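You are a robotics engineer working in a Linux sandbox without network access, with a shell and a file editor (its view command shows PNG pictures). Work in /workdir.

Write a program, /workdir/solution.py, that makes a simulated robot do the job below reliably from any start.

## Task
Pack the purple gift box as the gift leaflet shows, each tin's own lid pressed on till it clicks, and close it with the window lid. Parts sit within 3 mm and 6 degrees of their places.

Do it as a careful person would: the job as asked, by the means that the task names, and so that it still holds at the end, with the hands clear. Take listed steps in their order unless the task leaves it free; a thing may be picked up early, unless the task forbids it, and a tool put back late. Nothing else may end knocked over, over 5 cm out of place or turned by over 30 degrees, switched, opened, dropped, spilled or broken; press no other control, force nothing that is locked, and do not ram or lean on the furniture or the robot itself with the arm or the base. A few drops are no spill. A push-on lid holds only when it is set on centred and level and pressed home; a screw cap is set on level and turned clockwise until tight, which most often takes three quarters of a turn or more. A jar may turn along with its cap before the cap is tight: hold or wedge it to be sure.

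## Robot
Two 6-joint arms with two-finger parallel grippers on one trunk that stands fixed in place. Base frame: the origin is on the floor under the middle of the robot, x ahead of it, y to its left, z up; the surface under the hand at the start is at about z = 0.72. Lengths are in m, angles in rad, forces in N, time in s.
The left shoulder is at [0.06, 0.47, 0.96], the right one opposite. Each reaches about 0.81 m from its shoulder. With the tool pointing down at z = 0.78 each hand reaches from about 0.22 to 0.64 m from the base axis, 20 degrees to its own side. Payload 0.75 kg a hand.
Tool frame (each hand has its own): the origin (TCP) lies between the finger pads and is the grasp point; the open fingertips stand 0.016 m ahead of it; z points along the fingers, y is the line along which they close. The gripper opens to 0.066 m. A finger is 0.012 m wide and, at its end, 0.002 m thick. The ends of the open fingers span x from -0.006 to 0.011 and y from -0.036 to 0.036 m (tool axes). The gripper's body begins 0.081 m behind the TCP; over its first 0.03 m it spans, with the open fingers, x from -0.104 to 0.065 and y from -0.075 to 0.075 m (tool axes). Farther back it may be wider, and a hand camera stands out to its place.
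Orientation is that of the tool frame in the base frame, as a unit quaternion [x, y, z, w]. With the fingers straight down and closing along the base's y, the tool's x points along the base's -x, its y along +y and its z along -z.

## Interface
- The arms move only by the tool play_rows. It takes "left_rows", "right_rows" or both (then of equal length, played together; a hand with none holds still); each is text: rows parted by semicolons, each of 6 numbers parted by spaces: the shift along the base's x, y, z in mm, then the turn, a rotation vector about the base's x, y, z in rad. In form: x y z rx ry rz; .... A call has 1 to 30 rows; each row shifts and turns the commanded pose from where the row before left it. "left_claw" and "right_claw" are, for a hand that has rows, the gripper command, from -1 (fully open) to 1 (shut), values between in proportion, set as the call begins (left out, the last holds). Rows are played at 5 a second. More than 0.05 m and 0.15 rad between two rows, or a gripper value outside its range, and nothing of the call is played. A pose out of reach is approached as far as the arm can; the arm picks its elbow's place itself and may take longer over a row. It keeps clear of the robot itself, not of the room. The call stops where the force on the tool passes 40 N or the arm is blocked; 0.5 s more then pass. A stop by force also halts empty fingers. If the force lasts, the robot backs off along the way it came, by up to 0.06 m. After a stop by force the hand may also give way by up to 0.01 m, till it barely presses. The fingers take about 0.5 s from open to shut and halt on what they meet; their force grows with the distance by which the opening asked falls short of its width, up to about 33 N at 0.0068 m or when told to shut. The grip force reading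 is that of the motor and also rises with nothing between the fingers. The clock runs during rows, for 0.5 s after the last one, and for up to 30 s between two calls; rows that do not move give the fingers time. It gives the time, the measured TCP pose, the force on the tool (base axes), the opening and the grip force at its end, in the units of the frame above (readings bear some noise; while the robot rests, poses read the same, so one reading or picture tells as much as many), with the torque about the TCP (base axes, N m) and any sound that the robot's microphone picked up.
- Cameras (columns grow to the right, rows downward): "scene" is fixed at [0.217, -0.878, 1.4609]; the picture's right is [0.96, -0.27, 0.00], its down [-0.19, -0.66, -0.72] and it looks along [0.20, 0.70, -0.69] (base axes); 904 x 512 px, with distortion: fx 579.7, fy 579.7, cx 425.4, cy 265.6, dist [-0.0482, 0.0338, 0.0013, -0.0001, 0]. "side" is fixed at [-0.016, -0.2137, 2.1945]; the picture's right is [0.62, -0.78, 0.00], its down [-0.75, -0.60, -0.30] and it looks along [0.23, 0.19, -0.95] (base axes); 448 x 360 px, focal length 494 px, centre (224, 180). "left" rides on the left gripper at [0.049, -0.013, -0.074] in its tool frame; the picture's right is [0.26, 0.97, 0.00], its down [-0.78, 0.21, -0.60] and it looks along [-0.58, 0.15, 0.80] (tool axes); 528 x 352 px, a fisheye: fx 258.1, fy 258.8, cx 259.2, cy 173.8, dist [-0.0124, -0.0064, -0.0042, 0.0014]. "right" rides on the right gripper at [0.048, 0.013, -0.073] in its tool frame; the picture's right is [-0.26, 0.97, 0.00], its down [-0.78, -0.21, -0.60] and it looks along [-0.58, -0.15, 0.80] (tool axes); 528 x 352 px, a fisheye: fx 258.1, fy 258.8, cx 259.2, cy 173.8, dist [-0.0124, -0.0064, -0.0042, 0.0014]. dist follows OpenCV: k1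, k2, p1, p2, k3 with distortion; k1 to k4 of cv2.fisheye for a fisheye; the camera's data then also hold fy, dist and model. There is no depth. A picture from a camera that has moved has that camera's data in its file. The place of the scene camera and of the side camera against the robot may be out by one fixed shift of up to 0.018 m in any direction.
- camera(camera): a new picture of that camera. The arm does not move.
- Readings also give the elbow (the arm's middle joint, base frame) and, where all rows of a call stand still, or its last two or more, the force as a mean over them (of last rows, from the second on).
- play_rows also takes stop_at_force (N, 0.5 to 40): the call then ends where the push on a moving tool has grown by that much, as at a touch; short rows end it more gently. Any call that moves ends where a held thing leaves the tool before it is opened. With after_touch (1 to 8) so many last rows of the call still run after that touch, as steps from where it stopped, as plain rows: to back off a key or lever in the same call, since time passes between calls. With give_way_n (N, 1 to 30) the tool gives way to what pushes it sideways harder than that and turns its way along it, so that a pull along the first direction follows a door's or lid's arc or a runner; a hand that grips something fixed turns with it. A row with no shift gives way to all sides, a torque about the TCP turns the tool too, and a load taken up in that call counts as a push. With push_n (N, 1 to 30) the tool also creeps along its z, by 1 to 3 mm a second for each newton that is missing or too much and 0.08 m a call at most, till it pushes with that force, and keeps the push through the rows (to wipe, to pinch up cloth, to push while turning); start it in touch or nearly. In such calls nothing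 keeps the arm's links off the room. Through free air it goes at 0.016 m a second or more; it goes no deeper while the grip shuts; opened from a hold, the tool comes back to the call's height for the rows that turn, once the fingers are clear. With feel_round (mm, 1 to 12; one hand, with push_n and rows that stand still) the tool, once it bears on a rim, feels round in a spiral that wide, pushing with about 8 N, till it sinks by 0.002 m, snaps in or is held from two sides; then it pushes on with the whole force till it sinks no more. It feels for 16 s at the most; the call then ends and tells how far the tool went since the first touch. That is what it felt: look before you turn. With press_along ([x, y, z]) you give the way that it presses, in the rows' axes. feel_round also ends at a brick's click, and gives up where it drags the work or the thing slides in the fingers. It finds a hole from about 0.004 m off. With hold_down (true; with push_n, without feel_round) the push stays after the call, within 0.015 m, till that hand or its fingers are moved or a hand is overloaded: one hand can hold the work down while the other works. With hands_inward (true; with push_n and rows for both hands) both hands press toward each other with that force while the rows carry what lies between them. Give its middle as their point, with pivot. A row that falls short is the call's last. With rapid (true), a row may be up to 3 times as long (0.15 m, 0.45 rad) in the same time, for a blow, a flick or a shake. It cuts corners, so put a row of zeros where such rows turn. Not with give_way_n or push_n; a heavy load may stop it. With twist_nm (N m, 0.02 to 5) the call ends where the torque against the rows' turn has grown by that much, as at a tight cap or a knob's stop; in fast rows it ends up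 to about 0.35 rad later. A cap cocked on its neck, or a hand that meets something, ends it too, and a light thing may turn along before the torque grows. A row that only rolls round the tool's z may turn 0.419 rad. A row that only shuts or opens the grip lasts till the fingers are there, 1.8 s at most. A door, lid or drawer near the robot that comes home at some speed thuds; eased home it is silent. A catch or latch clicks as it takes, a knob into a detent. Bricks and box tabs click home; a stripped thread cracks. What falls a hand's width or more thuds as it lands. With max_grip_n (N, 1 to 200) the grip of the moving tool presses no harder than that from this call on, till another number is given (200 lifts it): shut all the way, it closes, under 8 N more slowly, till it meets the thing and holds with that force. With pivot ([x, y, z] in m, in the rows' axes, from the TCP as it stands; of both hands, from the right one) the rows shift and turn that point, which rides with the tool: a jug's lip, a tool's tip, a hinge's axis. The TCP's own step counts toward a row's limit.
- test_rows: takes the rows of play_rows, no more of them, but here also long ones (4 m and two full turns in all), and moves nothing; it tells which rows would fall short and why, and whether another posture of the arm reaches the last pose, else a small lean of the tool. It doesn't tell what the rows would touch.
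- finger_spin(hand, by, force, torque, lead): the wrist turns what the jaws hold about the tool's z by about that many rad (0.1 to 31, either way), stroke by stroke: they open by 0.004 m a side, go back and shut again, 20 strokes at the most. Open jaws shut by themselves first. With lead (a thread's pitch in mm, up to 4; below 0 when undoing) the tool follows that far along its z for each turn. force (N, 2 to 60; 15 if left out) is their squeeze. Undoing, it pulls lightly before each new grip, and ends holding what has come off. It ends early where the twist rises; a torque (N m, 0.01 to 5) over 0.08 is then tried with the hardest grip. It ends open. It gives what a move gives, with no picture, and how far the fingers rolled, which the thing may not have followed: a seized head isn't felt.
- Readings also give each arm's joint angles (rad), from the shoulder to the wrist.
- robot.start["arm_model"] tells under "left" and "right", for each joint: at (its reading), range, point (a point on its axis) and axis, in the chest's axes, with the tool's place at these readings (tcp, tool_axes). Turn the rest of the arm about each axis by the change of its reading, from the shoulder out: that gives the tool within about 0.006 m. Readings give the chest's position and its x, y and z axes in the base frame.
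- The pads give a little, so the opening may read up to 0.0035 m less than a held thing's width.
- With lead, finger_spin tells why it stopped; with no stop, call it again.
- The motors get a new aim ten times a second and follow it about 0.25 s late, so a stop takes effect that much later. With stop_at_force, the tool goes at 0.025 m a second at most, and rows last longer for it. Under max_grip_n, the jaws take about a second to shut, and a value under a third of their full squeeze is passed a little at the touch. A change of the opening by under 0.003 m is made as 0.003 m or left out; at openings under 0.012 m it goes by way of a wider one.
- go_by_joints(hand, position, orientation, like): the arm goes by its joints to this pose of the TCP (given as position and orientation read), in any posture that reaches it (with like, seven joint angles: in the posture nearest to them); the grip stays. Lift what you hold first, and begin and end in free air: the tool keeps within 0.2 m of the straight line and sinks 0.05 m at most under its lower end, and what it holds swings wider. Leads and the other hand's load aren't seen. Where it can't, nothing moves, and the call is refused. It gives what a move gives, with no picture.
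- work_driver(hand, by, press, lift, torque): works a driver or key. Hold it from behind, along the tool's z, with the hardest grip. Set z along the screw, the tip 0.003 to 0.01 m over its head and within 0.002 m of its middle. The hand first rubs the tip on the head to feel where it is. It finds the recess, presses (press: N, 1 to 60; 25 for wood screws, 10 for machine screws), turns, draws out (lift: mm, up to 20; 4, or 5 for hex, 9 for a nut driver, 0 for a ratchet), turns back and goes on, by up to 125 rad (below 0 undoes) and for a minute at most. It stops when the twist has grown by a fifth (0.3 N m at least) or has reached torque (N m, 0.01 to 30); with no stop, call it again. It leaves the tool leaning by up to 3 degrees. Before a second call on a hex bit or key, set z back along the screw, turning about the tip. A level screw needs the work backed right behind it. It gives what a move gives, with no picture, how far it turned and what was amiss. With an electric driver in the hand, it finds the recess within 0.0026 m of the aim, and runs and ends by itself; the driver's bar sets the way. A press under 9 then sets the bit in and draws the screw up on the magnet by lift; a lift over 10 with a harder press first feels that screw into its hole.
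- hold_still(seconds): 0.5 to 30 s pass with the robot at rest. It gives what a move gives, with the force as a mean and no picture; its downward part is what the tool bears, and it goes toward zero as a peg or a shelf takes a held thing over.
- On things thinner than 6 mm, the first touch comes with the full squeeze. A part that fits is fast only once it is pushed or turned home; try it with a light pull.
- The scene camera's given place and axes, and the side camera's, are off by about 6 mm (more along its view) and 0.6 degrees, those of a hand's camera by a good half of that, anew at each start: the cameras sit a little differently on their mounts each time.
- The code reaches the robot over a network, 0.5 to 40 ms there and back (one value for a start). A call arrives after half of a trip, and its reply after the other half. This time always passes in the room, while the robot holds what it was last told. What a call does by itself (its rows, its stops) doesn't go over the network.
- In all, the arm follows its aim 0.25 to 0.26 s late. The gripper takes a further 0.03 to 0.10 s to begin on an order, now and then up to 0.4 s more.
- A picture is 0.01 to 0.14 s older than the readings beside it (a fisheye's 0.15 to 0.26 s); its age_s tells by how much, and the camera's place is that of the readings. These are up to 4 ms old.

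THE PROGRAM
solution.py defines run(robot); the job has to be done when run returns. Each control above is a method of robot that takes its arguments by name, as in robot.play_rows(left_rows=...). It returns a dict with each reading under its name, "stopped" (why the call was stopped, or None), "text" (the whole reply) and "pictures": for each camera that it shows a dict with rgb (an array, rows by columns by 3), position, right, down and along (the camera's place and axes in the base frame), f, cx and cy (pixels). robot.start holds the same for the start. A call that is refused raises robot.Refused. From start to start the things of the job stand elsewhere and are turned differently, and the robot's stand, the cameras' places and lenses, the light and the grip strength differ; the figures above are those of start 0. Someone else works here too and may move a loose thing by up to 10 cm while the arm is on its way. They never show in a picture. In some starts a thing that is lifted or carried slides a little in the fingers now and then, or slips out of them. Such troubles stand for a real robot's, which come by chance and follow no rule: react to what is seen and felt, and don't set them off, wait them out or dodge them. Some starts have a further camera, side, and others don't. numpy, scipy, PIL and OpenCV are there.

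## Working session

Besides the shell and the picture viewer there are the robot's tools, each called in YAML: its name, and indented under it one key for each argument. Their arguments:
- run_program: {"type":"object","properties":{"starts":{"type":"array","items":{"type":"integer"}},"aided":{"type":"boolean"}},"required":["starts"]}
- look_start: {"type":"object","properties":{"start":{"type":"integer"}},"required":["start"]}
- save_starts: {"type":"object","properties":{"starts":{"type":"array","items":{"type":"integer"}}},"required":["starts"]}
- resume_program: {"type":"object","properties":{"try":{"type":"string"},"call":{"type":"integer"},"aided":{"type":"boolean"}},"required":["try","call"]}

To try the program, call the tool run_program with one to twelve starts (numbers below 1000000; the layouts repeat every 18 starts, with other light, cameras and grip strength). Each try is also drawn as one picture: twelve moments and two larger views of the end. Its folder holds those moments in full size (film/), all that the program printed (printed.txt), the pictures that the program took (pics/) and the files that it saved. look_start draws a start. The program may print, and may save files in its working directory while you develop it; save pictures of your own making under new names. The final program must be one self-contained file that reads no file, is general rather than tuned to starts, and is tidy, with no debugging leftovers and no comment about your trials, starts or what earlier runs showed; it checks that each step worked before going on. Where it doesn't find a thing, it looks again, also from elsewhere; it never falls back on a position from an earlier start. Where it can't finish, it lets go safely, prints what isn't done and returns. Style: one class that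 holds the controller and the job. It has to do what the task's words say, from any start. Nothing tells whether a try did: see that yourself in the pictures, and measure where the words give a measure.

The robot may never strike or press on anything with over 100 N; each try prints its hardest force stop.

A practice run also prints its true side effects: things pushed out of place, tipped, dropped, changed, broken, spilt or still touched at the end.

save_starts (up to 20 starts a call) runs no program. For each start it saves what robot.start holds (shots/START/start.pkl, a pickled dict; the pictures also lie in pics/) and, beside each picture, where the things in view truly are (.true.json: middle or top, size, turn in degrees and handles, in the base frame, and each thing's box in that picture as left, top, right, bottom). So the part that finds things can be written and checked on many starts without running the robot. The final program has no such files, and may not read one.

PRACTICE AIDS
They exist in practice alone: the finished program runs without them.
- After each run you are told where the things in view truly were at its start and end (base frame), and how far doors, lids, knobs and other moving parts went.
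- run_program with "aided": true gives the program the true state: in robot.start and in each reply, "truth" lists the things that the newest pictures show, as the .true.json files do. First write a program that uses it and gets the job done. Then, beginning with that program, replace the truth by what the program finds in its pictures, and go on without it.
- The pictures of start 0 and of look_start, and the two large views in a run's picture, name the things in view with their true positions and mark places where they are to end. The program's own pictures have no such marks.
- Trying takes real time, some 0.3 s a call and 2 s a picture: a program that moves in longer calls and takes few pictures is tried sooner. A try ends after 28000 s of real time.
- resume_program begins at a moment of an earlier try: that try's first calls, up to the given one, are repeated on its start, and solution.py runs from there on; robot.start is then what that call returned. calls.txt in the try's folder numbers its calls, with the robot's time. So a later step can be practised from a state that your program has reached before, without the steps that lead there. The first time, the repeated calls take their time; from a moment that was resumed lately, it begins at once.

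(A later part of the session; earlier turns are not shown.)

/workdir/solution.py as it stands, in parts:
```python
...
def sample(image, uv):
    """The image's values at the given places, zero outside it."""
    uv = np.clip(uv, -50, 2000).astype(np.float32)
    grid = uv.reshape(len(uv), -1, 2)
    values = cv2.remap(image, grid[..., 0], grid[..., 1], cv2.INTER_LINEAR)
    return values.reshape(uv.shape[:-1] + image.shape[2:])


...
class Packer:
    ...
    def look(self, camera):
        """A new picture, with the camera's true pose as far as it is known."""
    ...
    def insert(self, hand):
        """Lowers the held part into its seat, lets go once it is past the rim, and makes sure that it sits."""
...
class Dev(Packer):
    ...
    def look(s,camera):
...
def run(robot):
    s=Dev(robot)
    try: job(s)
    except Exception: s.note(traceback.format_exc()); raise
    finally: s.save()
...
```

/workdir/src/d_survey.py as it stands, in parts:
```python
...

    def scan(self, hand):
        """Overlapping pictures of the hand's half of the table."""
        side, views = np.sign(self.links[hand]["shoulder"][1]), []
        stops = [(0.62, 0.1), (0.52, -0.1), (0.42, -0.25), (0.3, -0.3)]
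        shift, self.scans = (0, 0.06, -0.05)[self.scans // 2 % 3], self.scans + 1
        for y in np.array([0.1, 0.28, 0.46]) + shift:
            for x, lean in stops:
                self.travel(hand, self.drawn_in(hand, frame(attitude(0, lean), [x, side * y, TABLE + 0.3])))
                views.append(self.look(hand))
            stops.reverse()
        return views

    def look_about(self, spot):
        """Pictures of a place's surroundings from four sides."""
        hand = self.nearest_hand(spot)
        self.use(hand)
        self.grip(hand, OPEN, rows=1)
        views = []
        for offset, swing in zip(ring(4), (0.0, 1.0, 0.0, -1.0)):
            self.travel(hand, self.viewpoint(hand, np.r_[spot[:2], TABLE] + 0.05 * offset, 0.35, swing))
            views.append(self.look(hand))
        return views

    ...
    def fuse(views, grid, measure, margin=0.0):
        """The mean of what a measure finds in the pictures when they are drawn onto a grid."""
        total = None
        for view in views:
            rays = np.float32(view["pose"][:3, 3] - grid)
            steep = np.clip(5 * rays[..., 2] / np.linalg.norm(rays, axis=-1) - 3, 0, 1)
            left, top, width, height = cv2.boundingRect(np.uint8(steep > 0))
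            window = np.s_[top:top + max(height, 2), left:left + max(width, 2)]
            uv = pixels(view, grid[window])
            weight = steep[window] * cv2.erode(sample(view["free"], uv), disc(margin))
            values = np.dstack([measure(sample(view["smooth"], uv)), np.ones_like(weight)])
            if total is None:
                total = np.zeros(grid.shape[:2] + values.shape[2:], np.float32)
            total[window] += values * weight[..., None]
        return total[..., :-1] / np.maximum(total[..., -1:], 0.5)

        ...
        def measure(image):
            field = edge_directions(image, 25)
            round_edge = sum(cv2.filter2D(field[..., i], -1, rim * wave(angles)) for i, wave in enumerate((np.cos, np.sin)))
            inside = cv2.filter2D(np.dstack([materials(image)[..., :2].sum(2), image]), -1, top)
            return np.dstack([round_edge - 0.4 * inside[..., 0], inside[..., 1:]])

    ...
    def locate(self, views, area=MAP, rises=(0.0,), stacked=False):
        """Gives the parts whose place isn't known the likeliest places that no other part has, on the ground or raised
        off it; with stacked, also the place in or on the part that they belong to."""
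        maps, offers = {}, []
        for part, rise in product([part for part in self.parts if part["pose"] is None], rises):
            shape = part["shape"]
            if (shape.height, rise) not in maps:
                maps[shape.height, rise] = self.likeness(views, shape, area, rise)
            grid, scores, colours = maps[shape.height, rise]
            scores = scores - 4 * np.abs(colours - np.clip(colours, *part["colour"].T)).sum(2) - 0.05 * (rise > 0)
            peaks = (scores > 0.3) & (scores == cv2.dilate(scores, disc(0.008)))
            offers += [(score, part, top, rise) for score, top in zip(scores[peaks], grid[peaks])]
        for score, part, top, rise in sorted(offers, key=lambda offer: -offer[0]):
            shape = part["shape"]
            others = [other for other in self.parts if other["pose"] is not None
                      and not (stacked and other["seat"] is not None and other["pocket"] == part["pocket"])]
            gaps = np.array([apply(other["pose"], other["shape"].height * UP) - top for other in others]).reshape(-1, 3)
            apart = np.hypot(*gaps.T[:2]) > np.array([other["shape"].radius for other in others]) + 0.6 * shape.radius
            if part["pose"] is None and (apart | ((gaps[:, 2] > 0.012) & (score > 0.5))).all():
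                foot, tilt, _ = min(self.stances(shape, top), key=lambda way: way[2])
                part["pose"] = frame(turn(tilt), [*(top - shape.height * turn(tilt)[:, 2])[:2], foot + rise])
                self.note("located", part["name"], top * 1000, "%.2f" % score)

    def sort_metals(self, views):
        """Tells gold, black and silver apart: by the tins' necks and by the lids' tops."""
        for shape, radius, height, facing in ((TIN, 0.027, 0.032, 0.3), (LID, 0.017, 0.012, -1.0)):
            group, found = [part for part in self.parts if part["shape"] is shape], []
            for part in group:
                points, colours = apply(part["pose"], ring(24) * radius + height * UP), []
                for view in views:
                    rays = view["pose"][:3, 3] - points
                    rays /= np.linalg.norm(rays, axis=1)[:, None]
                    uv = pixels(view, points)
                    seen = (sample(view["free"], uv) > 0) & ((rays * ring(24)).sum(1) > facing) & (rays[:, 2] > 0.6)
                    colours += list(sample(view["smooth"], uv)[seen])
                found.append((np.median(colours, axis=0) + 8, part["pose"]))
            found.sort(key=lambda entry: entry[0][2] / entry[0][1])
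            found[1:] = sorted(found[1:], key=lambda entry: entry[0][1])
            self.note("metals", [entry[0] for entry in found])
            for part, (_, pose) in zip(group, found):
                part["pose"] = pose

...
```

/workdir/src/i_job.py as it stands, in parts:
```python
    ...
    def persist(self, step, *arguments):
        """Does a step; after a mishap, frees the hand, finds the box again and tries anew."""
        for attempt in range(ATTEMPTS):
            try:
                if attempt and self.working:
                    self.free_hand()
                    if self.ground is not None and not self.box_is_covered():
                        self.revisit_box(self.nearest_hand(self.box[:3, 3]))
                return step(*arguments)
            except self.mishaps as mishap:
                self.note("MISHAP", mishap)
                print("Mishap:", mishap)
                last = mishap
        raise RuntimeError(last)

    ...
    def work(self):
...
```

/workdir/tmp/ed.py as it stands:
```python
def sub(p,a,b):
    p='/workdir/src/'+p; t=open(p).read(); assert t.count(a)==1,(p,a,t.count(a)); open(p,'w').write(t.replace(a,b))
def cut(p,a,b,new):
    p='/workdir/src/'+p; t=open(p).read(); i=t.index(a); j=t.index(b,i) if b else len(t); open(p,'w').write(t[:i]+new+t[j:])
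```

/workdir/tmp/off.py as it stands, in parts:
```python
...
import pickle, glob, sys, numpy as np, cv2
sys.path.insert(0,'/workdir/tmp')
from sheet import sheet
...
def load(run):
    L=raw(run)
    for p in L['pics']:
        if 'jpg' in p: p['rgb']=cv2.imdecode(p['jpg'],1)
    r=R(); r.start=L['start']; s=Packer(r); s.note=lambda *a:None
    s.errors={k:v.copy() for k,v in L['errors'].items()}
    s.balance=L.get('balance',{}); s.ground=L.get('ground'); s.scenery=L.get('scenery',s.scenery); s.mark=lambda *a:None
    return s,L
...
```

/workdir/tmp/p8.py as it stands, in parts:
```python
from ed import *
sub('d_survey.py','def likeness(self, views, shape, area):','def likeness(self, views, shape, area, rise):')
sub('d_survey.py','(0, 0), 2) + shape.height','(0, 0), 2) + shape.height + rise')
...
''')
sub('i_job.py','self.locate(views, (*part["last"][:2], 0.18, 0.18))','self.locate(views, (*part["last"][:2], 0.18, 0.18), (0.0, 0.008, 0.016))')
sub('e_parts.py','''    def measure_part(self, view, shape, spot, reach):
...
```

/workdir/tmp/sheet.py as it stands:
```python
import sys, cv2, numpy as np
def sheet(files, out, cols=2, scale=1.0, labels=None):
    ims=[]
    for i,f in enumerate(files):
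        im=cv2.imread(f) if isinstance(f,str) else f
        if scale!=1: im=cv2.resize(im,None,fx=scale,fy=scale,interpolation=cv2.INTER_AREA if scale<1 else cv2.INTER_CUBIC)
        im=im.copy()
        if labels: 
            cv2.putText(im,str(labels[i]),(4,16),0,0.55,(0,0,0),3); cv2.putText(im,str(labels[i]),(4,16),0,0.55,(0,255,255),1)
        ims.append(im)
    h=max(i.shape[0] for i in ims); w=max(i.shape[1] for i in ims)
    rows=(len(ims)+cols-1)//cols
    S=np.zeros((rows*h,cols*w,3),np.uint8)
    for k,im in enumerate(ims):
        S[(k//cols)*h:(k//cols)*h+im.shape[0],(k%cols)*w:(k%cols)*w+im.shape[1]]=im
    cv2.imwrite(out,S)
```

```bash
cd /workdir && cat > tmp/p1.py <<'EOF'
import sys; sys.path.insert(0,'/workdir/tmp')
from ed import *
sub('d_survey.py','''    def scan(self, hand):''','''    def glance(self, hand):
        """A picture with only what the maps need, so that many can be kept."""
        view = self.look(hand)
        return dict(view, smooth=np.float16(view["smooth"]), rgb=None, layers=None, masks=None, edges=None)

    def scan(self, hand):''')
sub('d_survey.py','''TABLE + 0.3])))
                views.append(self.look(hand))''','''TABLE + 0.3])))
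                views.append(self.glance(hand))''')
sub('d_survey.py','''0.35, swing))
            views.append(self.look(hand))''','''0.35, swing))
            views.append(self.glance(hand))''')
sub('d_survey.py','measure(sample(view["smooth"], uv))','measure(sample(np.float32(view["smooth"]), uv))')
sub('d_survey.py','list(sample(view["smooth"], uv)[seen])','list(sample(np.float32(view["smooth"]), uv)[seen])')
sub('d_survey.py','(gaps[:, 2] > 0.012)','(gaps[:, 2] < -0.012)')
sub('i_job.py','last = mishap','last = str(mishap)')
EOF
python3 tmp/p1.py
cat > final.py <<'EOF'
"""builds the tidy solution.py from src/[a-m]_*.py"""
import ast, glob, py_compile
parts = [open(f).read().rstrip("\n") + "\n" for f in sorted(glob.glob("/workdir/src/[a-m]_*.py"))]
text = "\n".join(parts)
lines = text.split("\n")
drop = set()
for node in ast.walk(ast.parse(text)):
    call = isinstance(node, ast.Expr) and isinstance(node.value, ast.Call) and node.value.func
    logs = call and isinstance(call, ast.Attribute) and call.attr in ("note", "mark")
    keeps = isinstance(node, ast.Assign) and getattr(node.targets[0], "attr", "") == "detail"
    if logs or keeps:
        drop |= set(range(node.lineno - 1, node.end_lineno))
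text = "\n".join(l for i, l in enumerate(lines) if i not in drop) + "\n\ndef run(robot):\n    Packer(robot).work()\n"
open("/workdir/solution.py", "w").write(text)
py_compile.compile("/workdir/solution.py", doraise=True)
print(len(text.split("\n")), "lines;", sum(len(l) > 120 for l in text.split("\n")), "over 120")
EOF
python3 final.py; grep -n "note\|mark\|detail\|really" solution.py; python3 -m pyflakes solution.py 2>&1 | head; cat tmp/n1.py; python3 tmp/n1.py 024_117 2>&1 | tail -12
```

```text
1914 lines; 18 over 120
546:        """Takes the camera's colour cast out, by the table's green, and marks what the fingers leave free."""
1503:        """Counts a part as packed if the pictures show it level and all the way down; else notes how it lies."""
python3.13: No module named pyflakes
from off import *
import time
for run in sys.argv[1:]:
    s,L=load(run); P=L['pics']; s.note=print
    for i,p in enumerate(P):
        if p['tag']=='look_about<find_missing' and P[i-1]['tag']!=p['tag']:
            restore(s,L,i); V=[view(s,L,k,False) for k in range(i,i+4)]
            part=[q for q in s.parts if q['pose'] is None][0]; part['astray']=True
            c=np.mean([apply(v['tool'],np.array([0.049,0,-0.074])+0.35*np.array([-.25,0,.97])) for v in V],0)
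            t=time.time(); s.locate(V,(*c[:2],.18,.18),(0,.008,.016)); t1=time.time()
            k=i+4
            while 'approach' not in P[k]['tag']: k+=1
            pose,sc=s.measure_part(view(s,L,k,False),part)
            print(run,i,k,(pose[:3,3]-[0,0,TABLE])*1000,'%.2f %.2f'%(tilt_of(pose),sc),'%.1f s %.1f s'%(t1-t,time.time()-t1))
located blue tube [ 383.95 -218.14  762.  ] 0.63
024_117 120 124 [ 383.96 -217.89   -0.02] 0.00 0.64 0.2 s 1.6 s
located gold tin [389.13 -89.99 767.  ] 0.72
Traceback (most recent call last):
  File "/workdir/tmp/n1.py", line 12, in <module>
    while 'approach' not in P[k]['tag']: k+=1
                            ~^^^
IndexError: list index out of range
```

run_program:
  starts: [126,127,128,129,130,131,132,133,134]

```text
start 126: the program ran to its end; ended at 907 s after 655 calls; force stops 0; side effects: none; picture: runs/025_start126/film.png
truly, at the start (base frame, m): purple gift box middle [0.42, -0.05, 0.73], turned -90.0 degrees; gold gift candle middle [0.443, -0.395, 0.745], turned -90.0 degrees; black gift candle middle [0.319, -0.49, 0.739], turned -24.0 degrees; silver gift candle middle [0.548, -0.405, 0.745], turned 174.0 degrees; red tea light cup middle [0.244, 0.38, 0.734], turned 129.0 degrees; tea light refill middle [0.386, 0.367, 0.74], turned -26.0 degrees; red tea light cup middle [0.272, 0.281, 0.734], turned 0.0 degrees; tea light refill middle [0.359, 0.261, 0.74], turned 125.0 degrees; red tea light cup middle [0.316, 0.335, 0.734], turned -179.0 degrees; tea light refill middle [0.369, 0.161, 0.74], turned 92.0 degrees; red tea light cup middle [0.283, 0.139, 0.734], turned -111.0 degrees; tea light refill middle [0.369, 0.098, 0.737], turned 106.0 degrees; pink wax melt middle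 [0.441, -0.225, 0.735], turned 0.0 degrees; green wax melt middle [0.35, -0.199, 0.735], turned -180.0 degrees; orange wax melt middle [0.611, -0.232, 0.73], turned 97.0 degrees; blue match tube middle [0.271, -0.274, 0.747], turned -26.0 degrees
truly, at the end (base frame, m): purple gift box middle [0.335, -0.029, 0.73], turned -102.0 degrees; gold gift candle middle [0.391, 0.029, 0.744], turned -67.0 degrees; black gift candle middle [0.378, -0.038, 0.744], turned 23.0 degrees; silver gift candle middle [0.364, -0.106, 0.744], turned -164.0 degrees; red tea light cup middle [0.307, -0.101, 0.733], turned 16.0 degrees; tea light refill middle [0.307, -0.101, 0.742], turned -136.0 degrees; red tea light cup middle [0.328, -0.002, 0.733], turned -50.0 degrees; tea light refill middle [0.318, -0.051, 0.742], turned 97.0 degrees; red tea light cup middle [0.318, -0.051, 0.733], turned -145.0 degrees; tea light refill middle [0.328, -0.002, 0.742], turned 80.0 degrees; red tea light cup middle [0.339, 0.048, 0.733], turned -109.0 degrees; tea light refill middle [0.338, 0.048, 0.742], turned 177.0 degrees; pink wax melt middle [0.296, 0.058, 0.734], turned -13.0 degrees; green wax melt middle [0.285, 0.008, 0.734], turned 161.0 degrees; orange wax melt middle [0.275, -0.042, 0.734], turned -52.0 degrees; blue match tube middle [0.263, -0.092, 0.746], turned -22.0 degrees
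The box is packed and closed.

start 127: the program ran to its end; ended at 997 s after 680 calls; force stops 0; side effects: none; picture: runs/025_start127/film.png
truly, at the start (base frame, m): purple gift box middle [0.425, 0.008, 0.73], turned -96.0 degrees; gold gift candle middle [0.403, -0.433, 0.739], turned -25.0 degrees; black gift candle middle [0.317, -0.439, 0.739], turned 170.0 degrees; silver gift candle middle [0.53, -0.345, 0.745], turned -90.0 degrees; red tea light cup middle [0.28, 0.436, 0.733], turned 21.0 degrees; tea light refill middle [0.341, 0.402, 0.74], turned 0.0 degrees; red tea light cup middle [0.235, 0.329, 0.732], turned -104.0 degrees; tea light refill middle [0.341, 0.331, 0.74], turned 0.0 degrees; red tea light cup middle [0.272, 0.26, 0.734], turned 0.0 degrees; tea light refill middle [0.348, 0.253, 0.74], turned -80.0 degrees; red tea light cup middle [0.253, 0.165, 0.734], turned 129.0 degrees; tea light refill middle [0.423, 0.171, 0.74], turned -8.0 degrees; pink wax melt middle [0.411, -0.169, 0.735], turned 60.0 degrees; green wax melt middle [0.329, -0.19, 0.735], turned -176.0 degrees; orange wax melt middle [0.581, -0.182, 0.733], turned 53.0 degrees; blue match tube middle [0.287, -0.283, 0.747], turned -148.0 degrees
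truly, at the end (base frame, m): purple gift box middle [0.337, 0.006, 0.73], turned -93.0 degrees; gold gift candle middle [0.384, 0.073, 0.744], turned 83.0 degrees; black gift candle middle [0.381, 0.005, 0.744], turned 103.0 degrees; silver gift candle middle [0.378, -0.065, 0.744], turned -68.0 degrees; red tea light cup middle [0.322, -0.07, 0.733], turned 109.0 degrees; tea light refill middle [0.322, -0.07, 0.742], turned -130.0 degrees; red tea light cup middle [0.324, -0.019, 0.733], turned 112.0 degrees; tea light refill middle [0.324, -0.018, 0.742], turned -18.0 degrees; red tea light cup middle [0.326, 0.032, 0.733], turned -52.0 degrees; tea light refill middle [0.326, 0.032, 0.742], turned -105.0 degrees; red tea light cup middle [0.328, 0.083, 0.733], turned 75.0 degrees; tea light refill middle [0.327, 0.083, 0.742], turned -29.0 degrees; pink wax melt middle [0.284, 0.085, 0.734], turned -19.0 degrees; green wax melt middle [0.281, 0.034, 0.734], turned 152.0 degrees; orange wax melt middle [0.28, -0.017, 0.734], turned 176.0 degrees; blue match tube middle [0.277, -0.068, 0.746], turned -165.0 degrees
Mishap: the refill isn't where it was
The box is packed and closed.

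start 128: the program ran to its end; ended at 972 s after 667 calls; force stops 0; side effects: none; picture: runs/025_start128/film.png
truly, at the start (base frame, m): purple gift box middle [0.428, -0.005, 0.73], turned 170.0 degrees; gold gift candle middle [0.36, -0.364, 0.745], turned 177.0 degrees; black gift candle middle [0.476, -0.444, 0.739], turned -65.0 degrees; silver gift candle middle [0.611, -0.395, 0.744], turned -34.0 degrees; red tea light cup middle [0.322, 0.402, 0.734], turned 0.0 degrees; tea light refill middle [0.391, 0.401, 0.74], turned 0.0 degrees; red tea light cup middle [0.322, 0.331, 0.734], turned 0.0 degrees; tea light refill middle [0.391, 0.33, 0.74], turned 0.0 degrees; red tea light cup middle [0.322, 0.26, 0.734], turned 0.0 degrees; tea light refill middle [0.391, 0.259, 0.74], turned 0.0 degrees; red tea light cup middle [0.309, 0.175, 0.734], turned 40.0 degrees; tea light refill middle [0.411, 0.187, 0.74], turned -121.0 degrees; pink wax melt middle [0.514, -0.334, 0.735], turned -35.0 degrees; green wax melt middle [0.389, -0.152, 0.735], turned -54.0 degrees; orange wax melt middle [0.541, -0.169, 0.735], turned -126.0 degrees; blue match tube middle [0.325, -0.3, 0.747], turned 24.0 degrees
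truly, at the end (base frame, m): purple gift box middle [0.339, 0.001, 0.73], turned 178.0 degrees; gold gift candle middle [0.407, -0.044, 0.744], turned -170.0 degrees; black gift candle middle [0.337, -0.043, 0.744], turned -24.0 degrees; silver gift candle middle [0.269, -0.04, 0.744], turned -31.0 degrees; red tea light cup middle [0.262, 0.017, 0.733], turned 3.0 degrees; tea light refill middle [0.262, 0.017, 0.742], turned 3.0 degrees; red tea light cup middle [0.313, 0.014, 0.733], turned -24.0 degrees; tea light refill middle [0.313, 0.014, 0.742], turned -40.0 degrees; red tea light cup middle [0.364, 0.012, 0.733], turned -15.0 degrees; tea light refill middle [0.363, 0.012, 0.742], turned -25.0 degrees; red tea light cup middle [0.416, 0.011, 0.733], turned 37.0 degrees; tea light refill middle [0.416, 0.01, 0.742], turned -130.0 degrees; pink wax melt middle [0.418, 0.055, 0.734], turned 15.0 degrees; green wax melt middle [0.366, 0.057, 0.734], turned -20.0 degrees; orange wax melt middle [0.315, 0.058, 0.734], turned -99.0 degrees; blue match tube middle [0.264, 0.06, 0.746], turned 82.0 degrees
The box is packed and closed.

start 129: the program ran to its end; ended at 992 s after 689 calls; force stops 0; side effects: none; picture: runs/025_start129/film.png
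truly, at the start (base frame, m): purple gift box middle [0.47, -0.1, 0.73], turned -90.0 degrees; gold gift candle middle [0.484, -0.539, 0.739], turned 47.0 degrees; black gift candle middle [0.394, -0.492, 0.744], turned -107.0 degrees; silver gift candle middle [0.597, -0.503, 0.743], turned 166.0 degrees; red tea light cup middle [0.291, 0.31, 0.733], turned -157.0 degrees; tea light refill middle [0.391, 0.302, 0.74], turned 0.0 degrees; red tea light cup middle [0.322, 0.231, 0.734], turned 0.0 degrees; tea light refill middle [0.391, 0.231, 0.74], turned 0.0 degrees; red tea light cup middle [0.322, 0.16, 0.734], turned 0.0 degrees; tea light refill middle [0.402, 0.142, 0.74], turned -171.0 degrees; red tea light cup middle [0.308, 0.052, 0.733], turned -121.0 degrees; tea light refill middle [0.428, 0.055, 0.739], turned -43.0 degrees; pink wax melt middle [0.497, -0.266, 0.735], turned 134.0 degrees; green wax melt middle [0.436, -0.249, 0.735], turned -11.0 degrees; orange wax melt middle [0.601, -0.256, 0.735], turned 103.0 degrees; blue match tube middle [0.344, -0.406, 0.747], turned 89.0 degrees
truly, at the end (base frame, m): purple gift box middle [0.341, -0.081, 0.73], turned -82.0 degrees; gold gift candle middle [0.375, -0.007, 0.744], turned 106.0 degrees; black gift candle middle [0.385, -0.074, 0.744], turned -62.0 degrees; silver gift candle middle [0.395, -0.142, 0.744], turned -167.0 degrees; red tea light cup middle [0.34, -0.159, 0.733], turned 87.0 degrees; tea light refill middle [0.34, -0.159, 0.742], turned -21.0 degrees; red tea light cup middle [0.333, -0.108, 0.733], turned 37.0 degrees; tea light refill middle [0.333, -0.108, 0.742], turned 14.0 degrees; red tea light cup middle [0.326, -0.058, 0.733], turned -16.0 degrees; tea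 light refill middle [0.325, -0.058, 0.742], turned 163.0 degrees; red tea light cup middle [0.318, -0.007, 0.733], turned -135.0 degrees; tea light refill middle [0.317, -0.007, 0.742], turned -106.0 degrees; pink wax melt middle [0.274, -0.013, 0.734], turned 111.0 degrees; green wax melt middle [0.282, -0.064, 0.734], turned -40.0 degrees; orange wax melt middle [0.289, -0.115, 0.734], turned 87.0 degrees; blue match tube middle [0.297, -0.164, 0.746], turned 96.0 degrees
The box is packed and closed.

start 130: the program ran to its end; ended at 1009 s after 688 calls; force stops 0; side effects: none; picture: runs/025_start130/film.png
truly, at the start (base frame, m): purple gift box middle [0.483, -0.048, 0.73], turned -162.0 degrees; gold gift candle middle [0.474, -0.495, 0.739], turned 114.0 degrees; black gift candle middle [0.502, -0.384, 0.745], turned 82.0 degrees; silver gift candle middle [0.625, -0.44, 0.745], turned 13.0 degrees; red tea light cup middle [0.357, 0.384, 0.734], turned 158.0 degrees; tea light refill middle [0.438, 0.358, 0.74], turned 0.0 degrees; red tea light cup middle [0.369, 0.287, 0.734], turned 0.0 degrees; tea light refill middle [0.438, 0.287, 0.74], turned 0.0 degrees; red tea light cup middle [0.369, 0.216, 0.734], turned 0.0 degrees; tea light refill middle [0.438, 0.216, 0.74], turned 0.0 degrees; red tea light cup middle [0.345, 0.109, 0.733], turned 104.0 degrees; tea light refill middle [0.458, 0.13, 0.74], turned 51.0 degrees; pink wax melt middle [0.541, -0.225, 0.735], turned 0.0 degrees; green wax melt middle [0.473, -0.198, 0.735], turned -165.0 degrees; orange wax melt middle [0.709, -0.19, 0.73], turned 29.0 degrees; blue match tube middle [0.378, -0.319, 0.747], turned 88.0 degrees
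truly, at the end (base frame, m): purple gift box middle [0.392, -0.007, 0.73], turned -162.0 degrees; gold gift candle middle [0.471, -0.027, 0.744], turned 157.0 degrees; black gift candle middle [0.406, -0.049, 0.744], turned 104.0 degrees; silver gift candle middle [0.339, -0.07, 0.744], turned 53.0 degrees; red tea light cup middle [0.315, -0.02, 0.733], turned 154.0 degrees; tea light refill middle [0.314, -0.019, 0.742], turned -19.0 degrees; red tea light cup middle [0.363, -0.003, 0.733], turned -12.0 degrees; tea light refill middle [0.362, -0.002, 0.742], turned -13.0 degrees; red tea light cup middle [0.412, 0.012, 0.733], turned 7.0 degrees; tea light refill middle [0.411, 0.011, 0.742], turned -3.0 degrees; red tea light cup middle [0.46, 0.028, 0.733], turned 99.0 degrees; tea light refill middle [0.46, 0.029, 0.742], turned 46.0 degrees; pink wax melt middle [0.447, 0.07, 0.734], turned 47.0 degrees; green wax melt middle [0.398, 0.054, 0.734], turned -131.0 degrees; orange wax melt middle [0.35, 0.038, 0.734], turned 28.0 degrees; blue match tube middle [0.302, 0.023, 0.746], turned 127.0 degrees
The box is packed and closed.

start 131: the program ran to its end; ended at 1027 s after 710 calls; force stops 0; side effects: none; picture: runs/025_start131/film.png
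truly, at the start (base frame, m): purple gift box middle [0.483, 0.055, 0.73], turned -93.0 degrees; gold gift candle middle [0.493, -0.295, 0.745], turned -90.0 degrees; black gift candle middle [0.465, -0.394, 0.739], turned -75.0 degrees; silver gift candle middle [0.61, -0.318, 0.745], turned 67.0 degrees; red tea light cup middle [0.302, 0.45, 0.734], turned 119.0 degrees; tea light refill middle [0.399, 0.489, 0.739], turned 49.0 degrees; red tea light cup middle [0.312, 0.385, 0.734], turned -2.0 degrees; tea light refill middle [0.381, 0.383, 0.74], turned -2.0 degrees; red tea light cup middle [0.31, 0.314, 0.734], turned -2.0 degrees; tea light refill middle [0.379, 0.312, 0.74], turned -2.0 degrees; red tea light cup middle [0.336, 0.237, 0.734], turned 50.0 degrees; tea light refill middle [0.404, 0.217, 0.74], turned -16.0 degrees; pink wax melt middle [0.491, -0.125, 0.735], turned 0.0 degrees; green wax melt middle [0.436, -0.098, 0.735], turned -21.0 degrees; orange wax melt middle [0.692, -0.181, 0.73], turned 30.0 degrees; blue match tube middle [0.344, -0.303, 0.747], turned -41.0 degrees
truly, at the end (base frame, m): purple gift box middle [0.342, 0.052, 0.73], turned -89.0 degrees; gold gift candle middle [0.385, 0.122, 0.744], turned -7.0 degrees; black gift candle middle [0.385, 0.053, 0.744], turned -41.0 degrees; silver gift candle middle [0.387, -0.016, 0.744], turned 86.0 degrees; red tea light cup middle [0.331, -0.024, 0.733], turned 67.0 degrees; tea light refill middle [0.331, -0.024, 0.742], turned -12.0 degrees; red tea light cup middle [0.331, 0.026, 0.733], turned -40.0 degrees; tea light refill middle [0.331, 0.027, 0.742], turned -50.0 degrees; red tea light cup middle [0.329, 0.077, 0.733], turned -24.0 degrees; tea light refill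 middle [0.33, 0.077, 0.742], turned -30.0 degrees; red tea light cup middle [0.328, 0.128, 0.733], turned 34.0 degrees; tea light refill middle [0.327, 0.128, 0.742], turned 1.0 degrees; pink wax melt middle [0.284, 0.128, 0.734], turned 44.0 degrees; green wax melt middle [0.286, 0.077, 0.734], turned -52.0 degrees; orange wax melt middle [0.286, 0.025, 0.734], turned -85.0 degrees; blue match tube middle [0.288, -0.025, 0.746], turned 20.0 degrees
The box is packed and closed.

start 132: the program ran to its end; ended at 1011 s after 686 calls; force stops 0; side effects: none; picture: runs/025_start132/film.png
truly, at the start (base frame, m): purple gift box middle [0.409, 0.067, 0.73], turned 160.0 degrees; gold gift candle middle [0.425, -0.383, 0.739], turned -72.0 degrees; black gift candle middle [0.356, -0.295, 0.745], turned -90.0 degrees; silver gift candle middle [0.565, -0.342, 0.745], turned 28.0 degrees; red tea light cup middle [0.269, 0.478, 0.734], turned -137.0 degrees; tea light refill middle [0.355, 0.486, 0.739], turned 99.0 degrees; red tea light cup middle [0.258, 0.382, 0.734], turned 140.0 degrees; tea light refill middle [0.341, 0.381, 0.74], turned 0.0 degrees; red tea light cup middle [0.242, 0.307, 0.733], turned 129.0 degrees; tea light refill middle [0.341, 0.31, 0.74], turned 0.0 degrees; red tea light cup middle [0.272, 0.239, 0.734], turned 0.0 degrees; tea light refill middle [0.341, 0.239, 0.74], turned 0.0 degrees; pink wax melt middle [0.428, -0.086, 0.733], turned 56.0 degrees; green wax melt middle [0.344, -0.086, 0.733], turned -153.0 degrees; orange wax melt middle [0.62, -0.211, 0.73], turned -29.0 degrees; blue match tube middle [0.271, -0.27, 0.747], turned -169.0 degrees
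truly, at the end (base frame, m): purple gift box middle [0.354, 0.042, 0.73], turned 177.0 degrees; gold gift candle middle [0.421, -0.006, 0.744], turned -3.0 degrees; black gift candle middle [0.352, -0.001, 0.744], turned -83.0 degrees; silver gift candle middle [0.283, 0.002, 0.744], turned 26.0 degrees; red tea light cup middle [0.279, 0.059, 0.733], turned -179.0 degrees; tea light refill middle [0.279, 0.06, 0.742], turned 58.0 degrees; red tea light cup middle [0.33, 0.056, 0.733], turned 98.0 degrees; tea light refill middle [0.33, 0.057, 0.742], turned -19.0 degrees; red tea light cup middle [0.381, 0.053, 0.733], turned 120.0 degrees; tea light refill middle [0.381, 0.054, 0.742], turned -4.0 degrees; red tea light cup middle [0.431, 0.049, 0.733], turned -161.0 degrees; tea light refill middle [0.431, 0.05, 0.742], turned 41.0 degrees; pink wax melt middle [0.434, 0.093, 0.734], turned 96.0 degrees; green wax melt middle [0.384, 0.097, 0.734], turned 166.0 degrees; orange wax melt middle [0.333, 0.1, 0.734], turned 12.0 degrees; blue match tube middle [0.282, 0.103, 0.746], turned 82.0 degrees
The box is packed and closed.

start 133: the program ran to its end; ended at 1163 s after 789 calls; force stops 0; side effects: none; picture: runs/025_start133/film.png
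truly, at the start (base frame, m): purple gift box middle [0.585, -0.101, 0.73], turned -173.0 degrees; gold gift candle middle [0.569, -0.534, 0.739], turned 110.0 degrees; black gift candle middle [0.516, -0.431, 0.745], turned -91.0 degrees; silver gift candle middle [0.706, -0.468, 0.745], turned -103.0 degrees; red tea light cup middle [0.398, 0.319, 0.734], turned -70.0 degrees; tea light refill middle [0.477, 0.308, 0.74], turned 3.0 degrees; red tea light cup middle [0.412, 0.233, 0.734], turned 3.0 degrees; tea light refill middle [0.48, 0.25, 0.74], turned 32.0 degrees; red tea light cup middle [0.416, 0.162, 0.734], turned 3.0 degrees; tea light refill middle [0.485, 0.166, 0.74], turned 3.0 degrees; red tea light cup middle [0.409, 0.056, 0.733], turned 19.0 degrees; tea light refill middle [0.489, 0.095, 0.74], turned 3.0 degrees; pink wax melt middle [0.605, -0.264, 0.735], turned -1.0 degrees; green wax melt middle [0.549, -0.252, 0.735], turned 180.0 degrees; orange wax melt middle [0.718, -0.247, 0.735], turned -17.0 degrees; blue match tube middle [0.447, -0.374, 0.747], turned -22.0 degrees
truly, at the end (base frame, m): purple gift box middle [0.466, -0.063, 0.73], turned 166.0 degrees; gold gift candle middle [0.522, -0.123, 0.744], turned 142.0 degrees; black gift candle middle [0.455, -0.107, 0.744], turned -44.0 degrees; silver gift candle middle [0.389, -0.089, 0.744], turned -97.0 degrees; red tea light cup middle [0.396, -0.033, 0.733], turned -39.0 degrees; tea light refill middle [0.396, -0.032, 0.742], turned 2.0 degrees; red tea light cup middle [0.445, -0.046, 0.733], turned 48.0 degrees; tea light refill middle [0.445, -0.046, 0.742], turned 54.0 degrees; red tea light cup middle [0.495, -0.058, 0.733], turned -6.0 degrees; tea light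 refill middle [0.494, -0.058, 0.742], turned -23.0 degrees; red tea light cup middle [0.544, -0.071, 0.733], turned 30.0 degrees; tea light refill middle [0.545, -0.071, 0.742], turned -16.0 degrees; pink wax melt middle [0.554, -0.028, 0.734], turned 20.0 degrees; green wax melt middle [0.505, -0.015, 0.734], turned -160.0 degrees; orange wax melt middle [0.455, -0.003, 0.734], turned 50.0 degrees; blue match tube middle [0.406, 0.01, 0.746], turned 16.0 degrees
Mishap: the black tin isn't where it was
Mishap: the fingers missed the black tin
The box is packed and closed.

start 134: the program ran to its end; ended at 965 s after 673 calls; force stops 0; side effects: none; picture: runs/025_start134/film.png
truly, at the start (base frame, m): purple gift box middle [0.462, 0.01, 0.73], turned 168.0 degrees; gold gift candle middle [0.401, -0.339, 0.745], turned -113.0 degrees; black gift candle middle [0.36, -0.435, 0.739], turned 4.0 degrees; silver gift candle middle [0.58, -0.345, 0.745], turned -90.0 degrees; red tea light cup middle [0.322, 0.402, 0.734], turned 0.0 degrees; tea light refill middle [0.391, 0.402, 0.74], turned 0.0 degrees; red tea light cup middle [0.282, 0.337, 0.732], turned -176.0 degrees; tea light refill middle [0.391, 0.331, 0.74], turned 0.0 degrees; red tea light cup middle [0.322, 0.26, 0.734], turned 0.0 degrees; tea light refill middle [0.382, 0.269, 0.74], turned -174.0 degrees; red tea light cup middle [0.322, 0.189, 0.734], turned 0.0 degrees; tea light refill middle [0.391, 0.189, 0.74], turned 0.0 degrees; pink wax melt middle [0.461, -0.17, 0.735], turned 111.0 degrees; green wax melt middle [0.402, -0.175, 0.735], turned 0.0 degrees; orange wax melt middle [0.634, -0.211, 0.733], turned -43.0 degrees; blue match tube middle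 [0.328, -0.283, 0.747], turned 107.0 degrees
truly, at the end (base frame, m): purple gift box middle [0.343, 0.001, 0.73], turned -176.0 degrees; gold gift candle middle [0.414, -0.039, 0.744], turned -103.0 degrees; black gift candle middle [0.346, -0.043, 0.744], turned 42.0 degrees; silver gift candle middle [0.277, -0.048, 0.744], turned -102.0 degrees; red tea light cup middle [0.267, 0.009, 0.733], turned -2.0 degrees; tea light refill middle [0.267, 0.009, 0.742], turned 5.0 degrees; red tea light cup middle [0.318, 0.011, 0.733], turned 85.0 degrees; tea light refill middle [0.318, 0.011, 0.742], turned -33.0 degrees; red tea light cup middle [0.368, 0.015, 0.733], turned -20.0 degrees; tea light refill middle [0.369, 0.015, 0.742], turned 173.0 degrees; red tea light cup middle [0.419, 0.017, 0.733], turned 52.0 degrees; tea light refill middle [0.419, 0.017, 0.742], turned -8.0 degrees; pink wax melt middle [0.417, 0.062, 0.734], turned 130.0 degrees; green wax melt middle [0.365, 0.058, 0.734], turned 20.0 degrees; orange wax melt middle [0.315, 0.055, 0.734], turned 44.0 degrees; blue match tube middle [0.264, 0.052, 0.746], turned 75.0 degrees
The box is packed and closed.
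```

```bash
cd /workdir && cp solution.py bak/solution_025.py && cp -r src bak/src_025; ls runs/025_start126/film; python3 -c "
import cv2;print(cv2.imread('runs/025_start126/film.png').shape)"
```

```text
00_0s.png
01_47s.png
02_72s.png
03_117s.png
04_160s.png
05_222s.png
06_280s.png
07_389s.png
08_480s.png
09_664s.png
10_779s.png
11_907s.png
(1000, 1280, 3)
```

View /workdir/runs/025_start133/film.png

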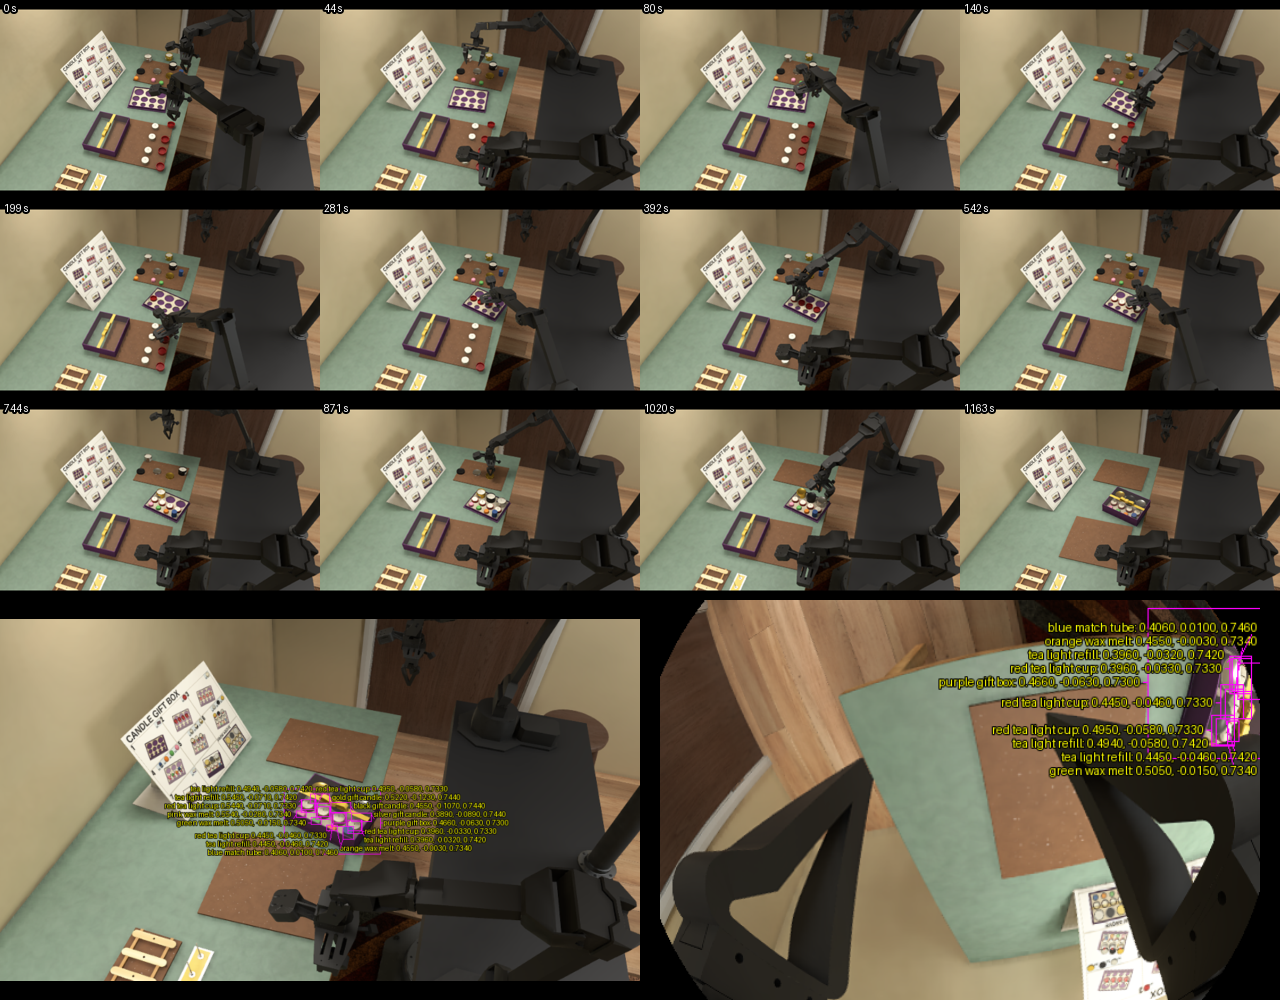

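```bash
cd /workdir && cat > tmp/ends.py <<'EOF'
import sys,glob,cv2,numpy as np
ims=[]
for d in sorted(glob.glob('/workdir/runs/%s_start*'%sys.argv[1])):
    f=sorted(glob.glob(d+'/pics/*.png'))[-1]; im=cv2.imread(f)[0:260,110:420]; im=cv2.resize(im,None,fx=1.35,fy=1.35,interpolation=cv2.INTER_CUBIC)
    cv2.putText(im,d.split('start')[-1],(5,22),0,0.7,(0,0,255),2); ims.append(im)
n=4 if len(ims)>9 else 3
while len(ims)%n: ims.append(0*ims[0])
cv2.imwrite('/workdir/tmp/a.png',np.vstack([np.hstack(ims[i:i+n]) for i in range(0,len(ims),n)]))
EOF
python3 tmp/ends.py 025; ls runs/025_start133/pics | tail -4
```

```text
836_left.json
836_left.png
843_right.json
843_right.png
```

View /workdir/tmp/a.png

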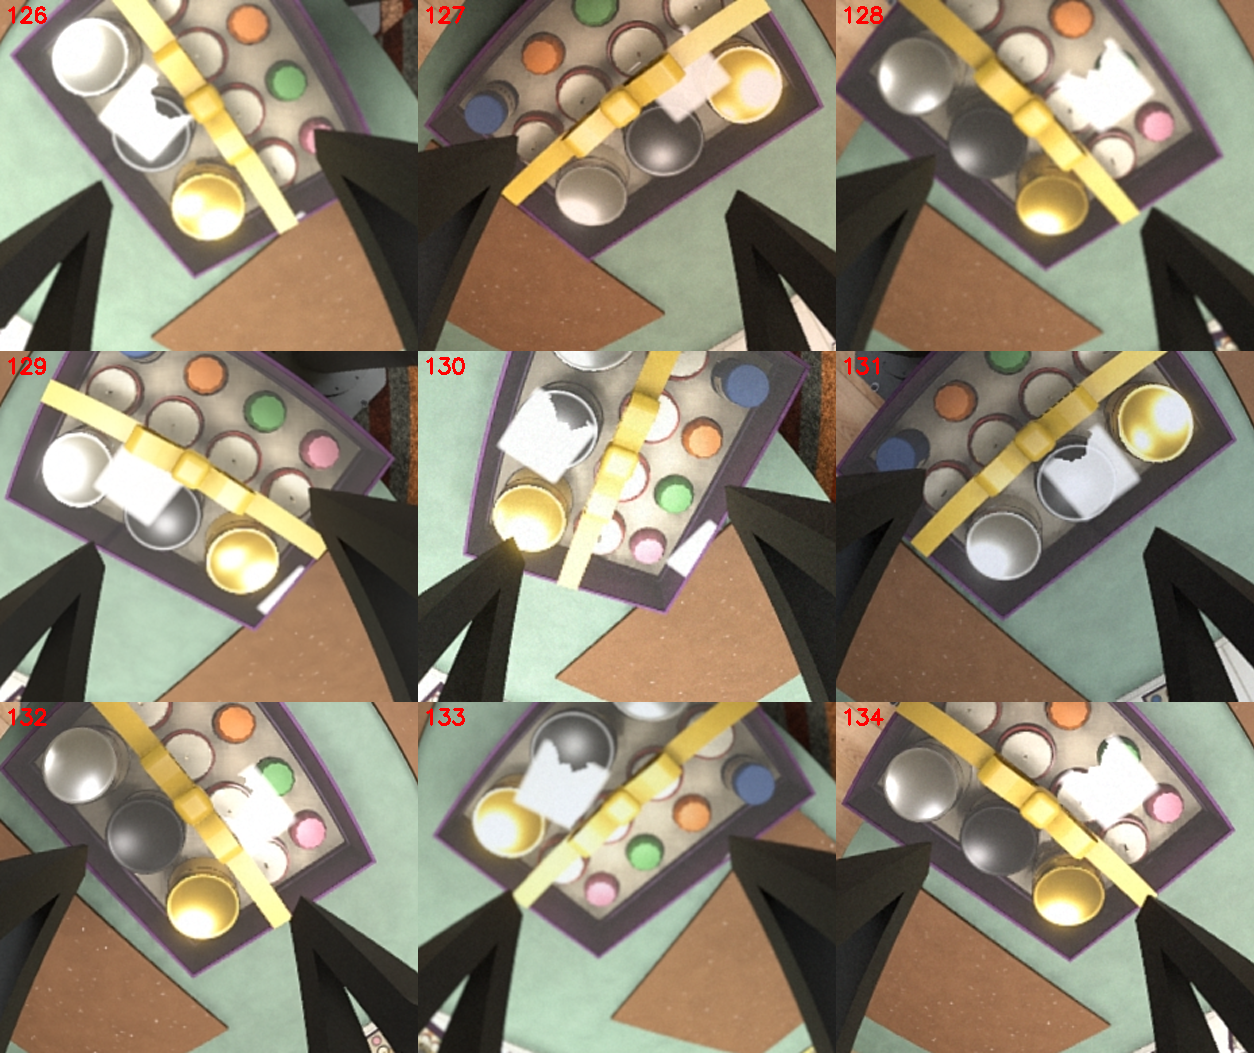

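```bash
cd /workdir && cat > tmp/sheetp.py <<'EOF'
import sys,glob,cv2,numpy as np,os
d='/workdir/runs/'+sys.argv[1].replace('_','_start'); F=sorted(glob.glob(d+'/pics/*.png')); a,b=int(sys.argv[2]),int(sys.argv[3]); n=int(sys.argv[4]) if len(sys.argv)>4 else 6
print(len(F)); ims=[]
for k in range(a,min(b,len(F))):
    im=cv2.imread(F[k]); im=cv2.resize(im,(1500//n,1000//n),interpolation=cv2.INTER_AREA); cv2.putText(im,'%d %s'%(k,os.path.basename(F[k])[:3]),(3,16),0,0.5,(0,0,255),2); ims.append(im)
while len(ims)%n: ims.append(0*ims[0])
cv2.imwrite('/workdir/tmp/a.png',np.vstack([np.hstack(ims[i:i+n]) for i in range(0,len(ims),n)]))
EOF
python3 tmp/sheetp.py 025_133 140 164
```

```text
208
```

View /workdir/tmp/a.png

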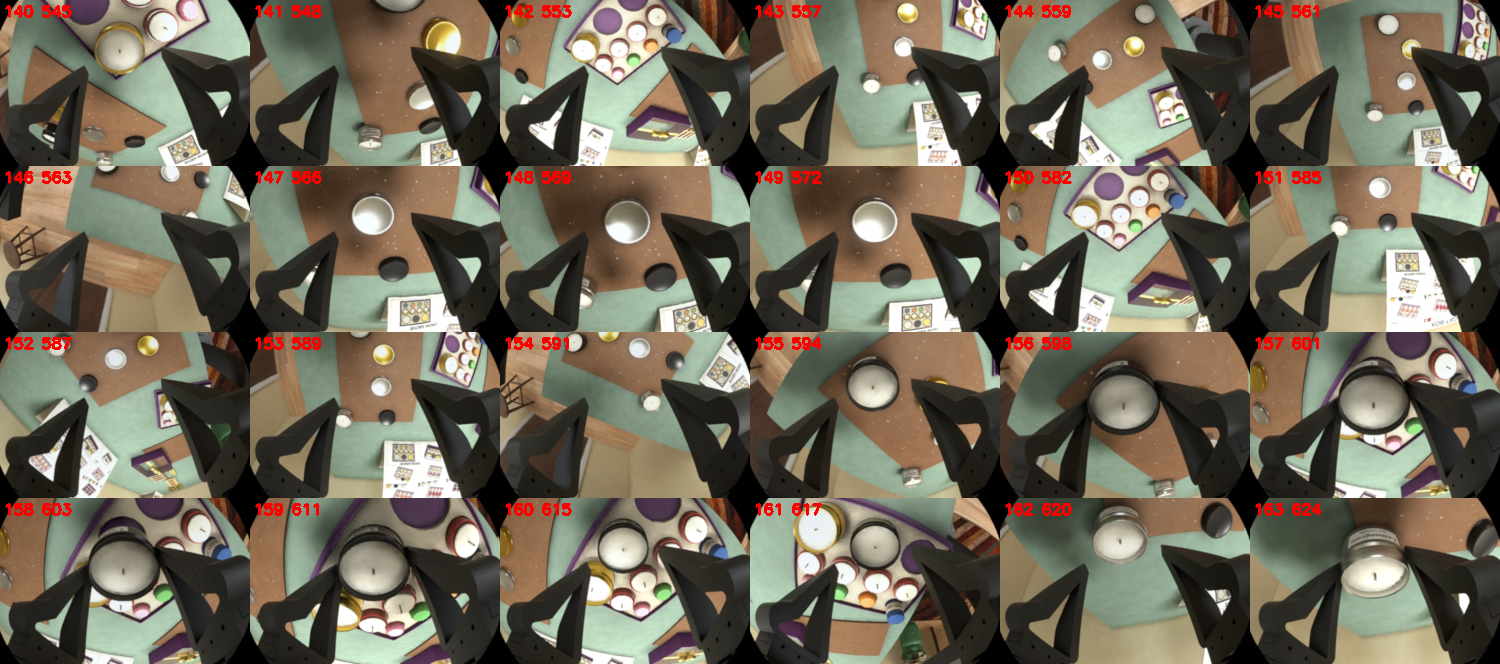

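```bash
cd /workdir && cat > tmp/q1.py <<'EOF'
from off import *
import glob,os
cases=[]
for d in sorted(glob.glob('/workdir/runs/02[2-4]_start*/log.pkl')):
    run=d.split('/')[-2]
    try: s,L=load(run)
    except Exception as e: print(run,e); continue
    P=L['pics']; last=None
    for i,p in enumerate(P):
        if p['tag']=='look_about<find_missing' and P[i-1]['tag']!=p['tag']:
            k=[j for j,(a,b) in enumerate(p['parts']) if a is None][0]; name=s.parts[k]['name']
            key={'red':'cup','blue':'match'}.get(name.split()[0],name.split()[0])
            T=[t for j in range(i,min(i+4,len(P))) for t in (P[j]['truth'] or []) if key in t['name']]
            sig=(name,T[0]['centre'] if T else None)
            if sig==last: continue
            last=sig
            print(len(cases),run,i,name,T and (T[0]['centre'],T[0]['tilt']))
            cases.append(dict(run=run,i=i,k=k,truth=T[:1],pics=[{a:b for a,b in q.items() if a!='rgb'} for q in P[i:i+6]],L={a:b for a,b in L.items() if a in('errors','balance','ground','scenery','start')}))
    del s,L,P
print(T[0])
pickle.dump(cases,open('/workdir/tmp/lost.pkl','wb')); print(os.path.getsize('/workdir/tmp/lost.pkl')/1e6)
EOF
cd tmp && python3 q1.py
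```

```text
0 022_start31 160 silver lid ([0.384, 0.08, 0.744], 0)
1 022_start35 128 gold tin ([0.505, -0.18, 0.745], 0)
2 022_start35 172 silver lid ([0.381, -0.083, 0.744], 0)
3 023_start109 143 silver tin ([0.527, -0.325, 0.745], 0)
4 023_start110 84 refill ([0.391, 0.401, 0.74], 0)
5 023_start110 133 gold tin ([0.39, -0.331, 0.745], 0)
6 023_start114 116 green melt ([0.346, -0.088, 0.734], 20)
7 024_start116 136 blue tube ([0.336, -0.253, 0.747], 0)
8 024_start116 149 gold tin ([0.444, -0.113, 0.74], 0)
9 024_start116 163 black tin ([0.412, -0.193, 0.745], 0)
10 024_start116 170 black tin ([0.39, -0.116, 0.74], 0)
11 024_start116 184 silver tin ([0.487, -0.192, 0.745], 0)
12 024_start116 191 silver tin ([0.264, -0.057, 0.753], 157)
13 024_start116 246 silver tin ([0.271, -0.069, 0.757], 127)
14 024_start117 120 blue tube ([0.386, -0.219, 0.741], 0)
15 024_start117 133 gold tin ([0.39, -0.091, 0.764], 3)
16 024_start119 135 blue tube ([0.44, -0.366, 0.747], 0)
17 024_start119 148 gold tin ([0.567, -0.425, 0.745], 0)
18 024_start119 155 gold tin ([0.478, -0.036, 0.754], 26)
19 024_start119 165 gold tin ([0.478, -0.026, 0.753], 90)
20 024_start121 121 blue tube ([0.52, -0.197, 0.741], 90)
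21 024_start121 303 gold tin ([0.402, -0.155, 0.745], 0)
22 024_start121 310 gold tin ([0.308, -0.006, 0.762], 31)
23 024_start121 316 gold tin ([0.301, 0.0, 0.762], 32)
24 024_start121 354 gold tin ([0.26, -0.006, 0.754], 102)
25 024_start124 132 blue tube ([0.451, -0.117, 0.74], 90)
26 024_start124 148 blue tube ([0.453, -0.116, 0.74], 90)
27 024_start124 162 blue tube ([0.474, -0.112, 0.74], 90)
28 024_start124 178 blue tube ([0.482, -0.116, 0.74], 90)
29 024_start124 209 gold tin ([0.544, -0.162, 0.752], 20)
30 024_start124 227 black tin ([0.53, -0.264, 0.754], 90)
31 024_start124 251 black tin ([0.531, -0.261, 0.754], 90)
32 024_start124 259 black tin ([0.538, -0.269, 0.754], 90)
33 024_start124 267 black tin ([0.544, -0.263, 0.754], 90)
34 024_start124 275 black tin ([0.544, -0.264, 0.754], 90)
{'name': 'black gift candle', 'centre': [0.544, -0.264, 0.754], 'size': [0.056, 0.056, 0.039], 'yaw': -46.0, 'tilt': 90, 'foot_top_z': [0.716, 0.791]}
70.70943
```

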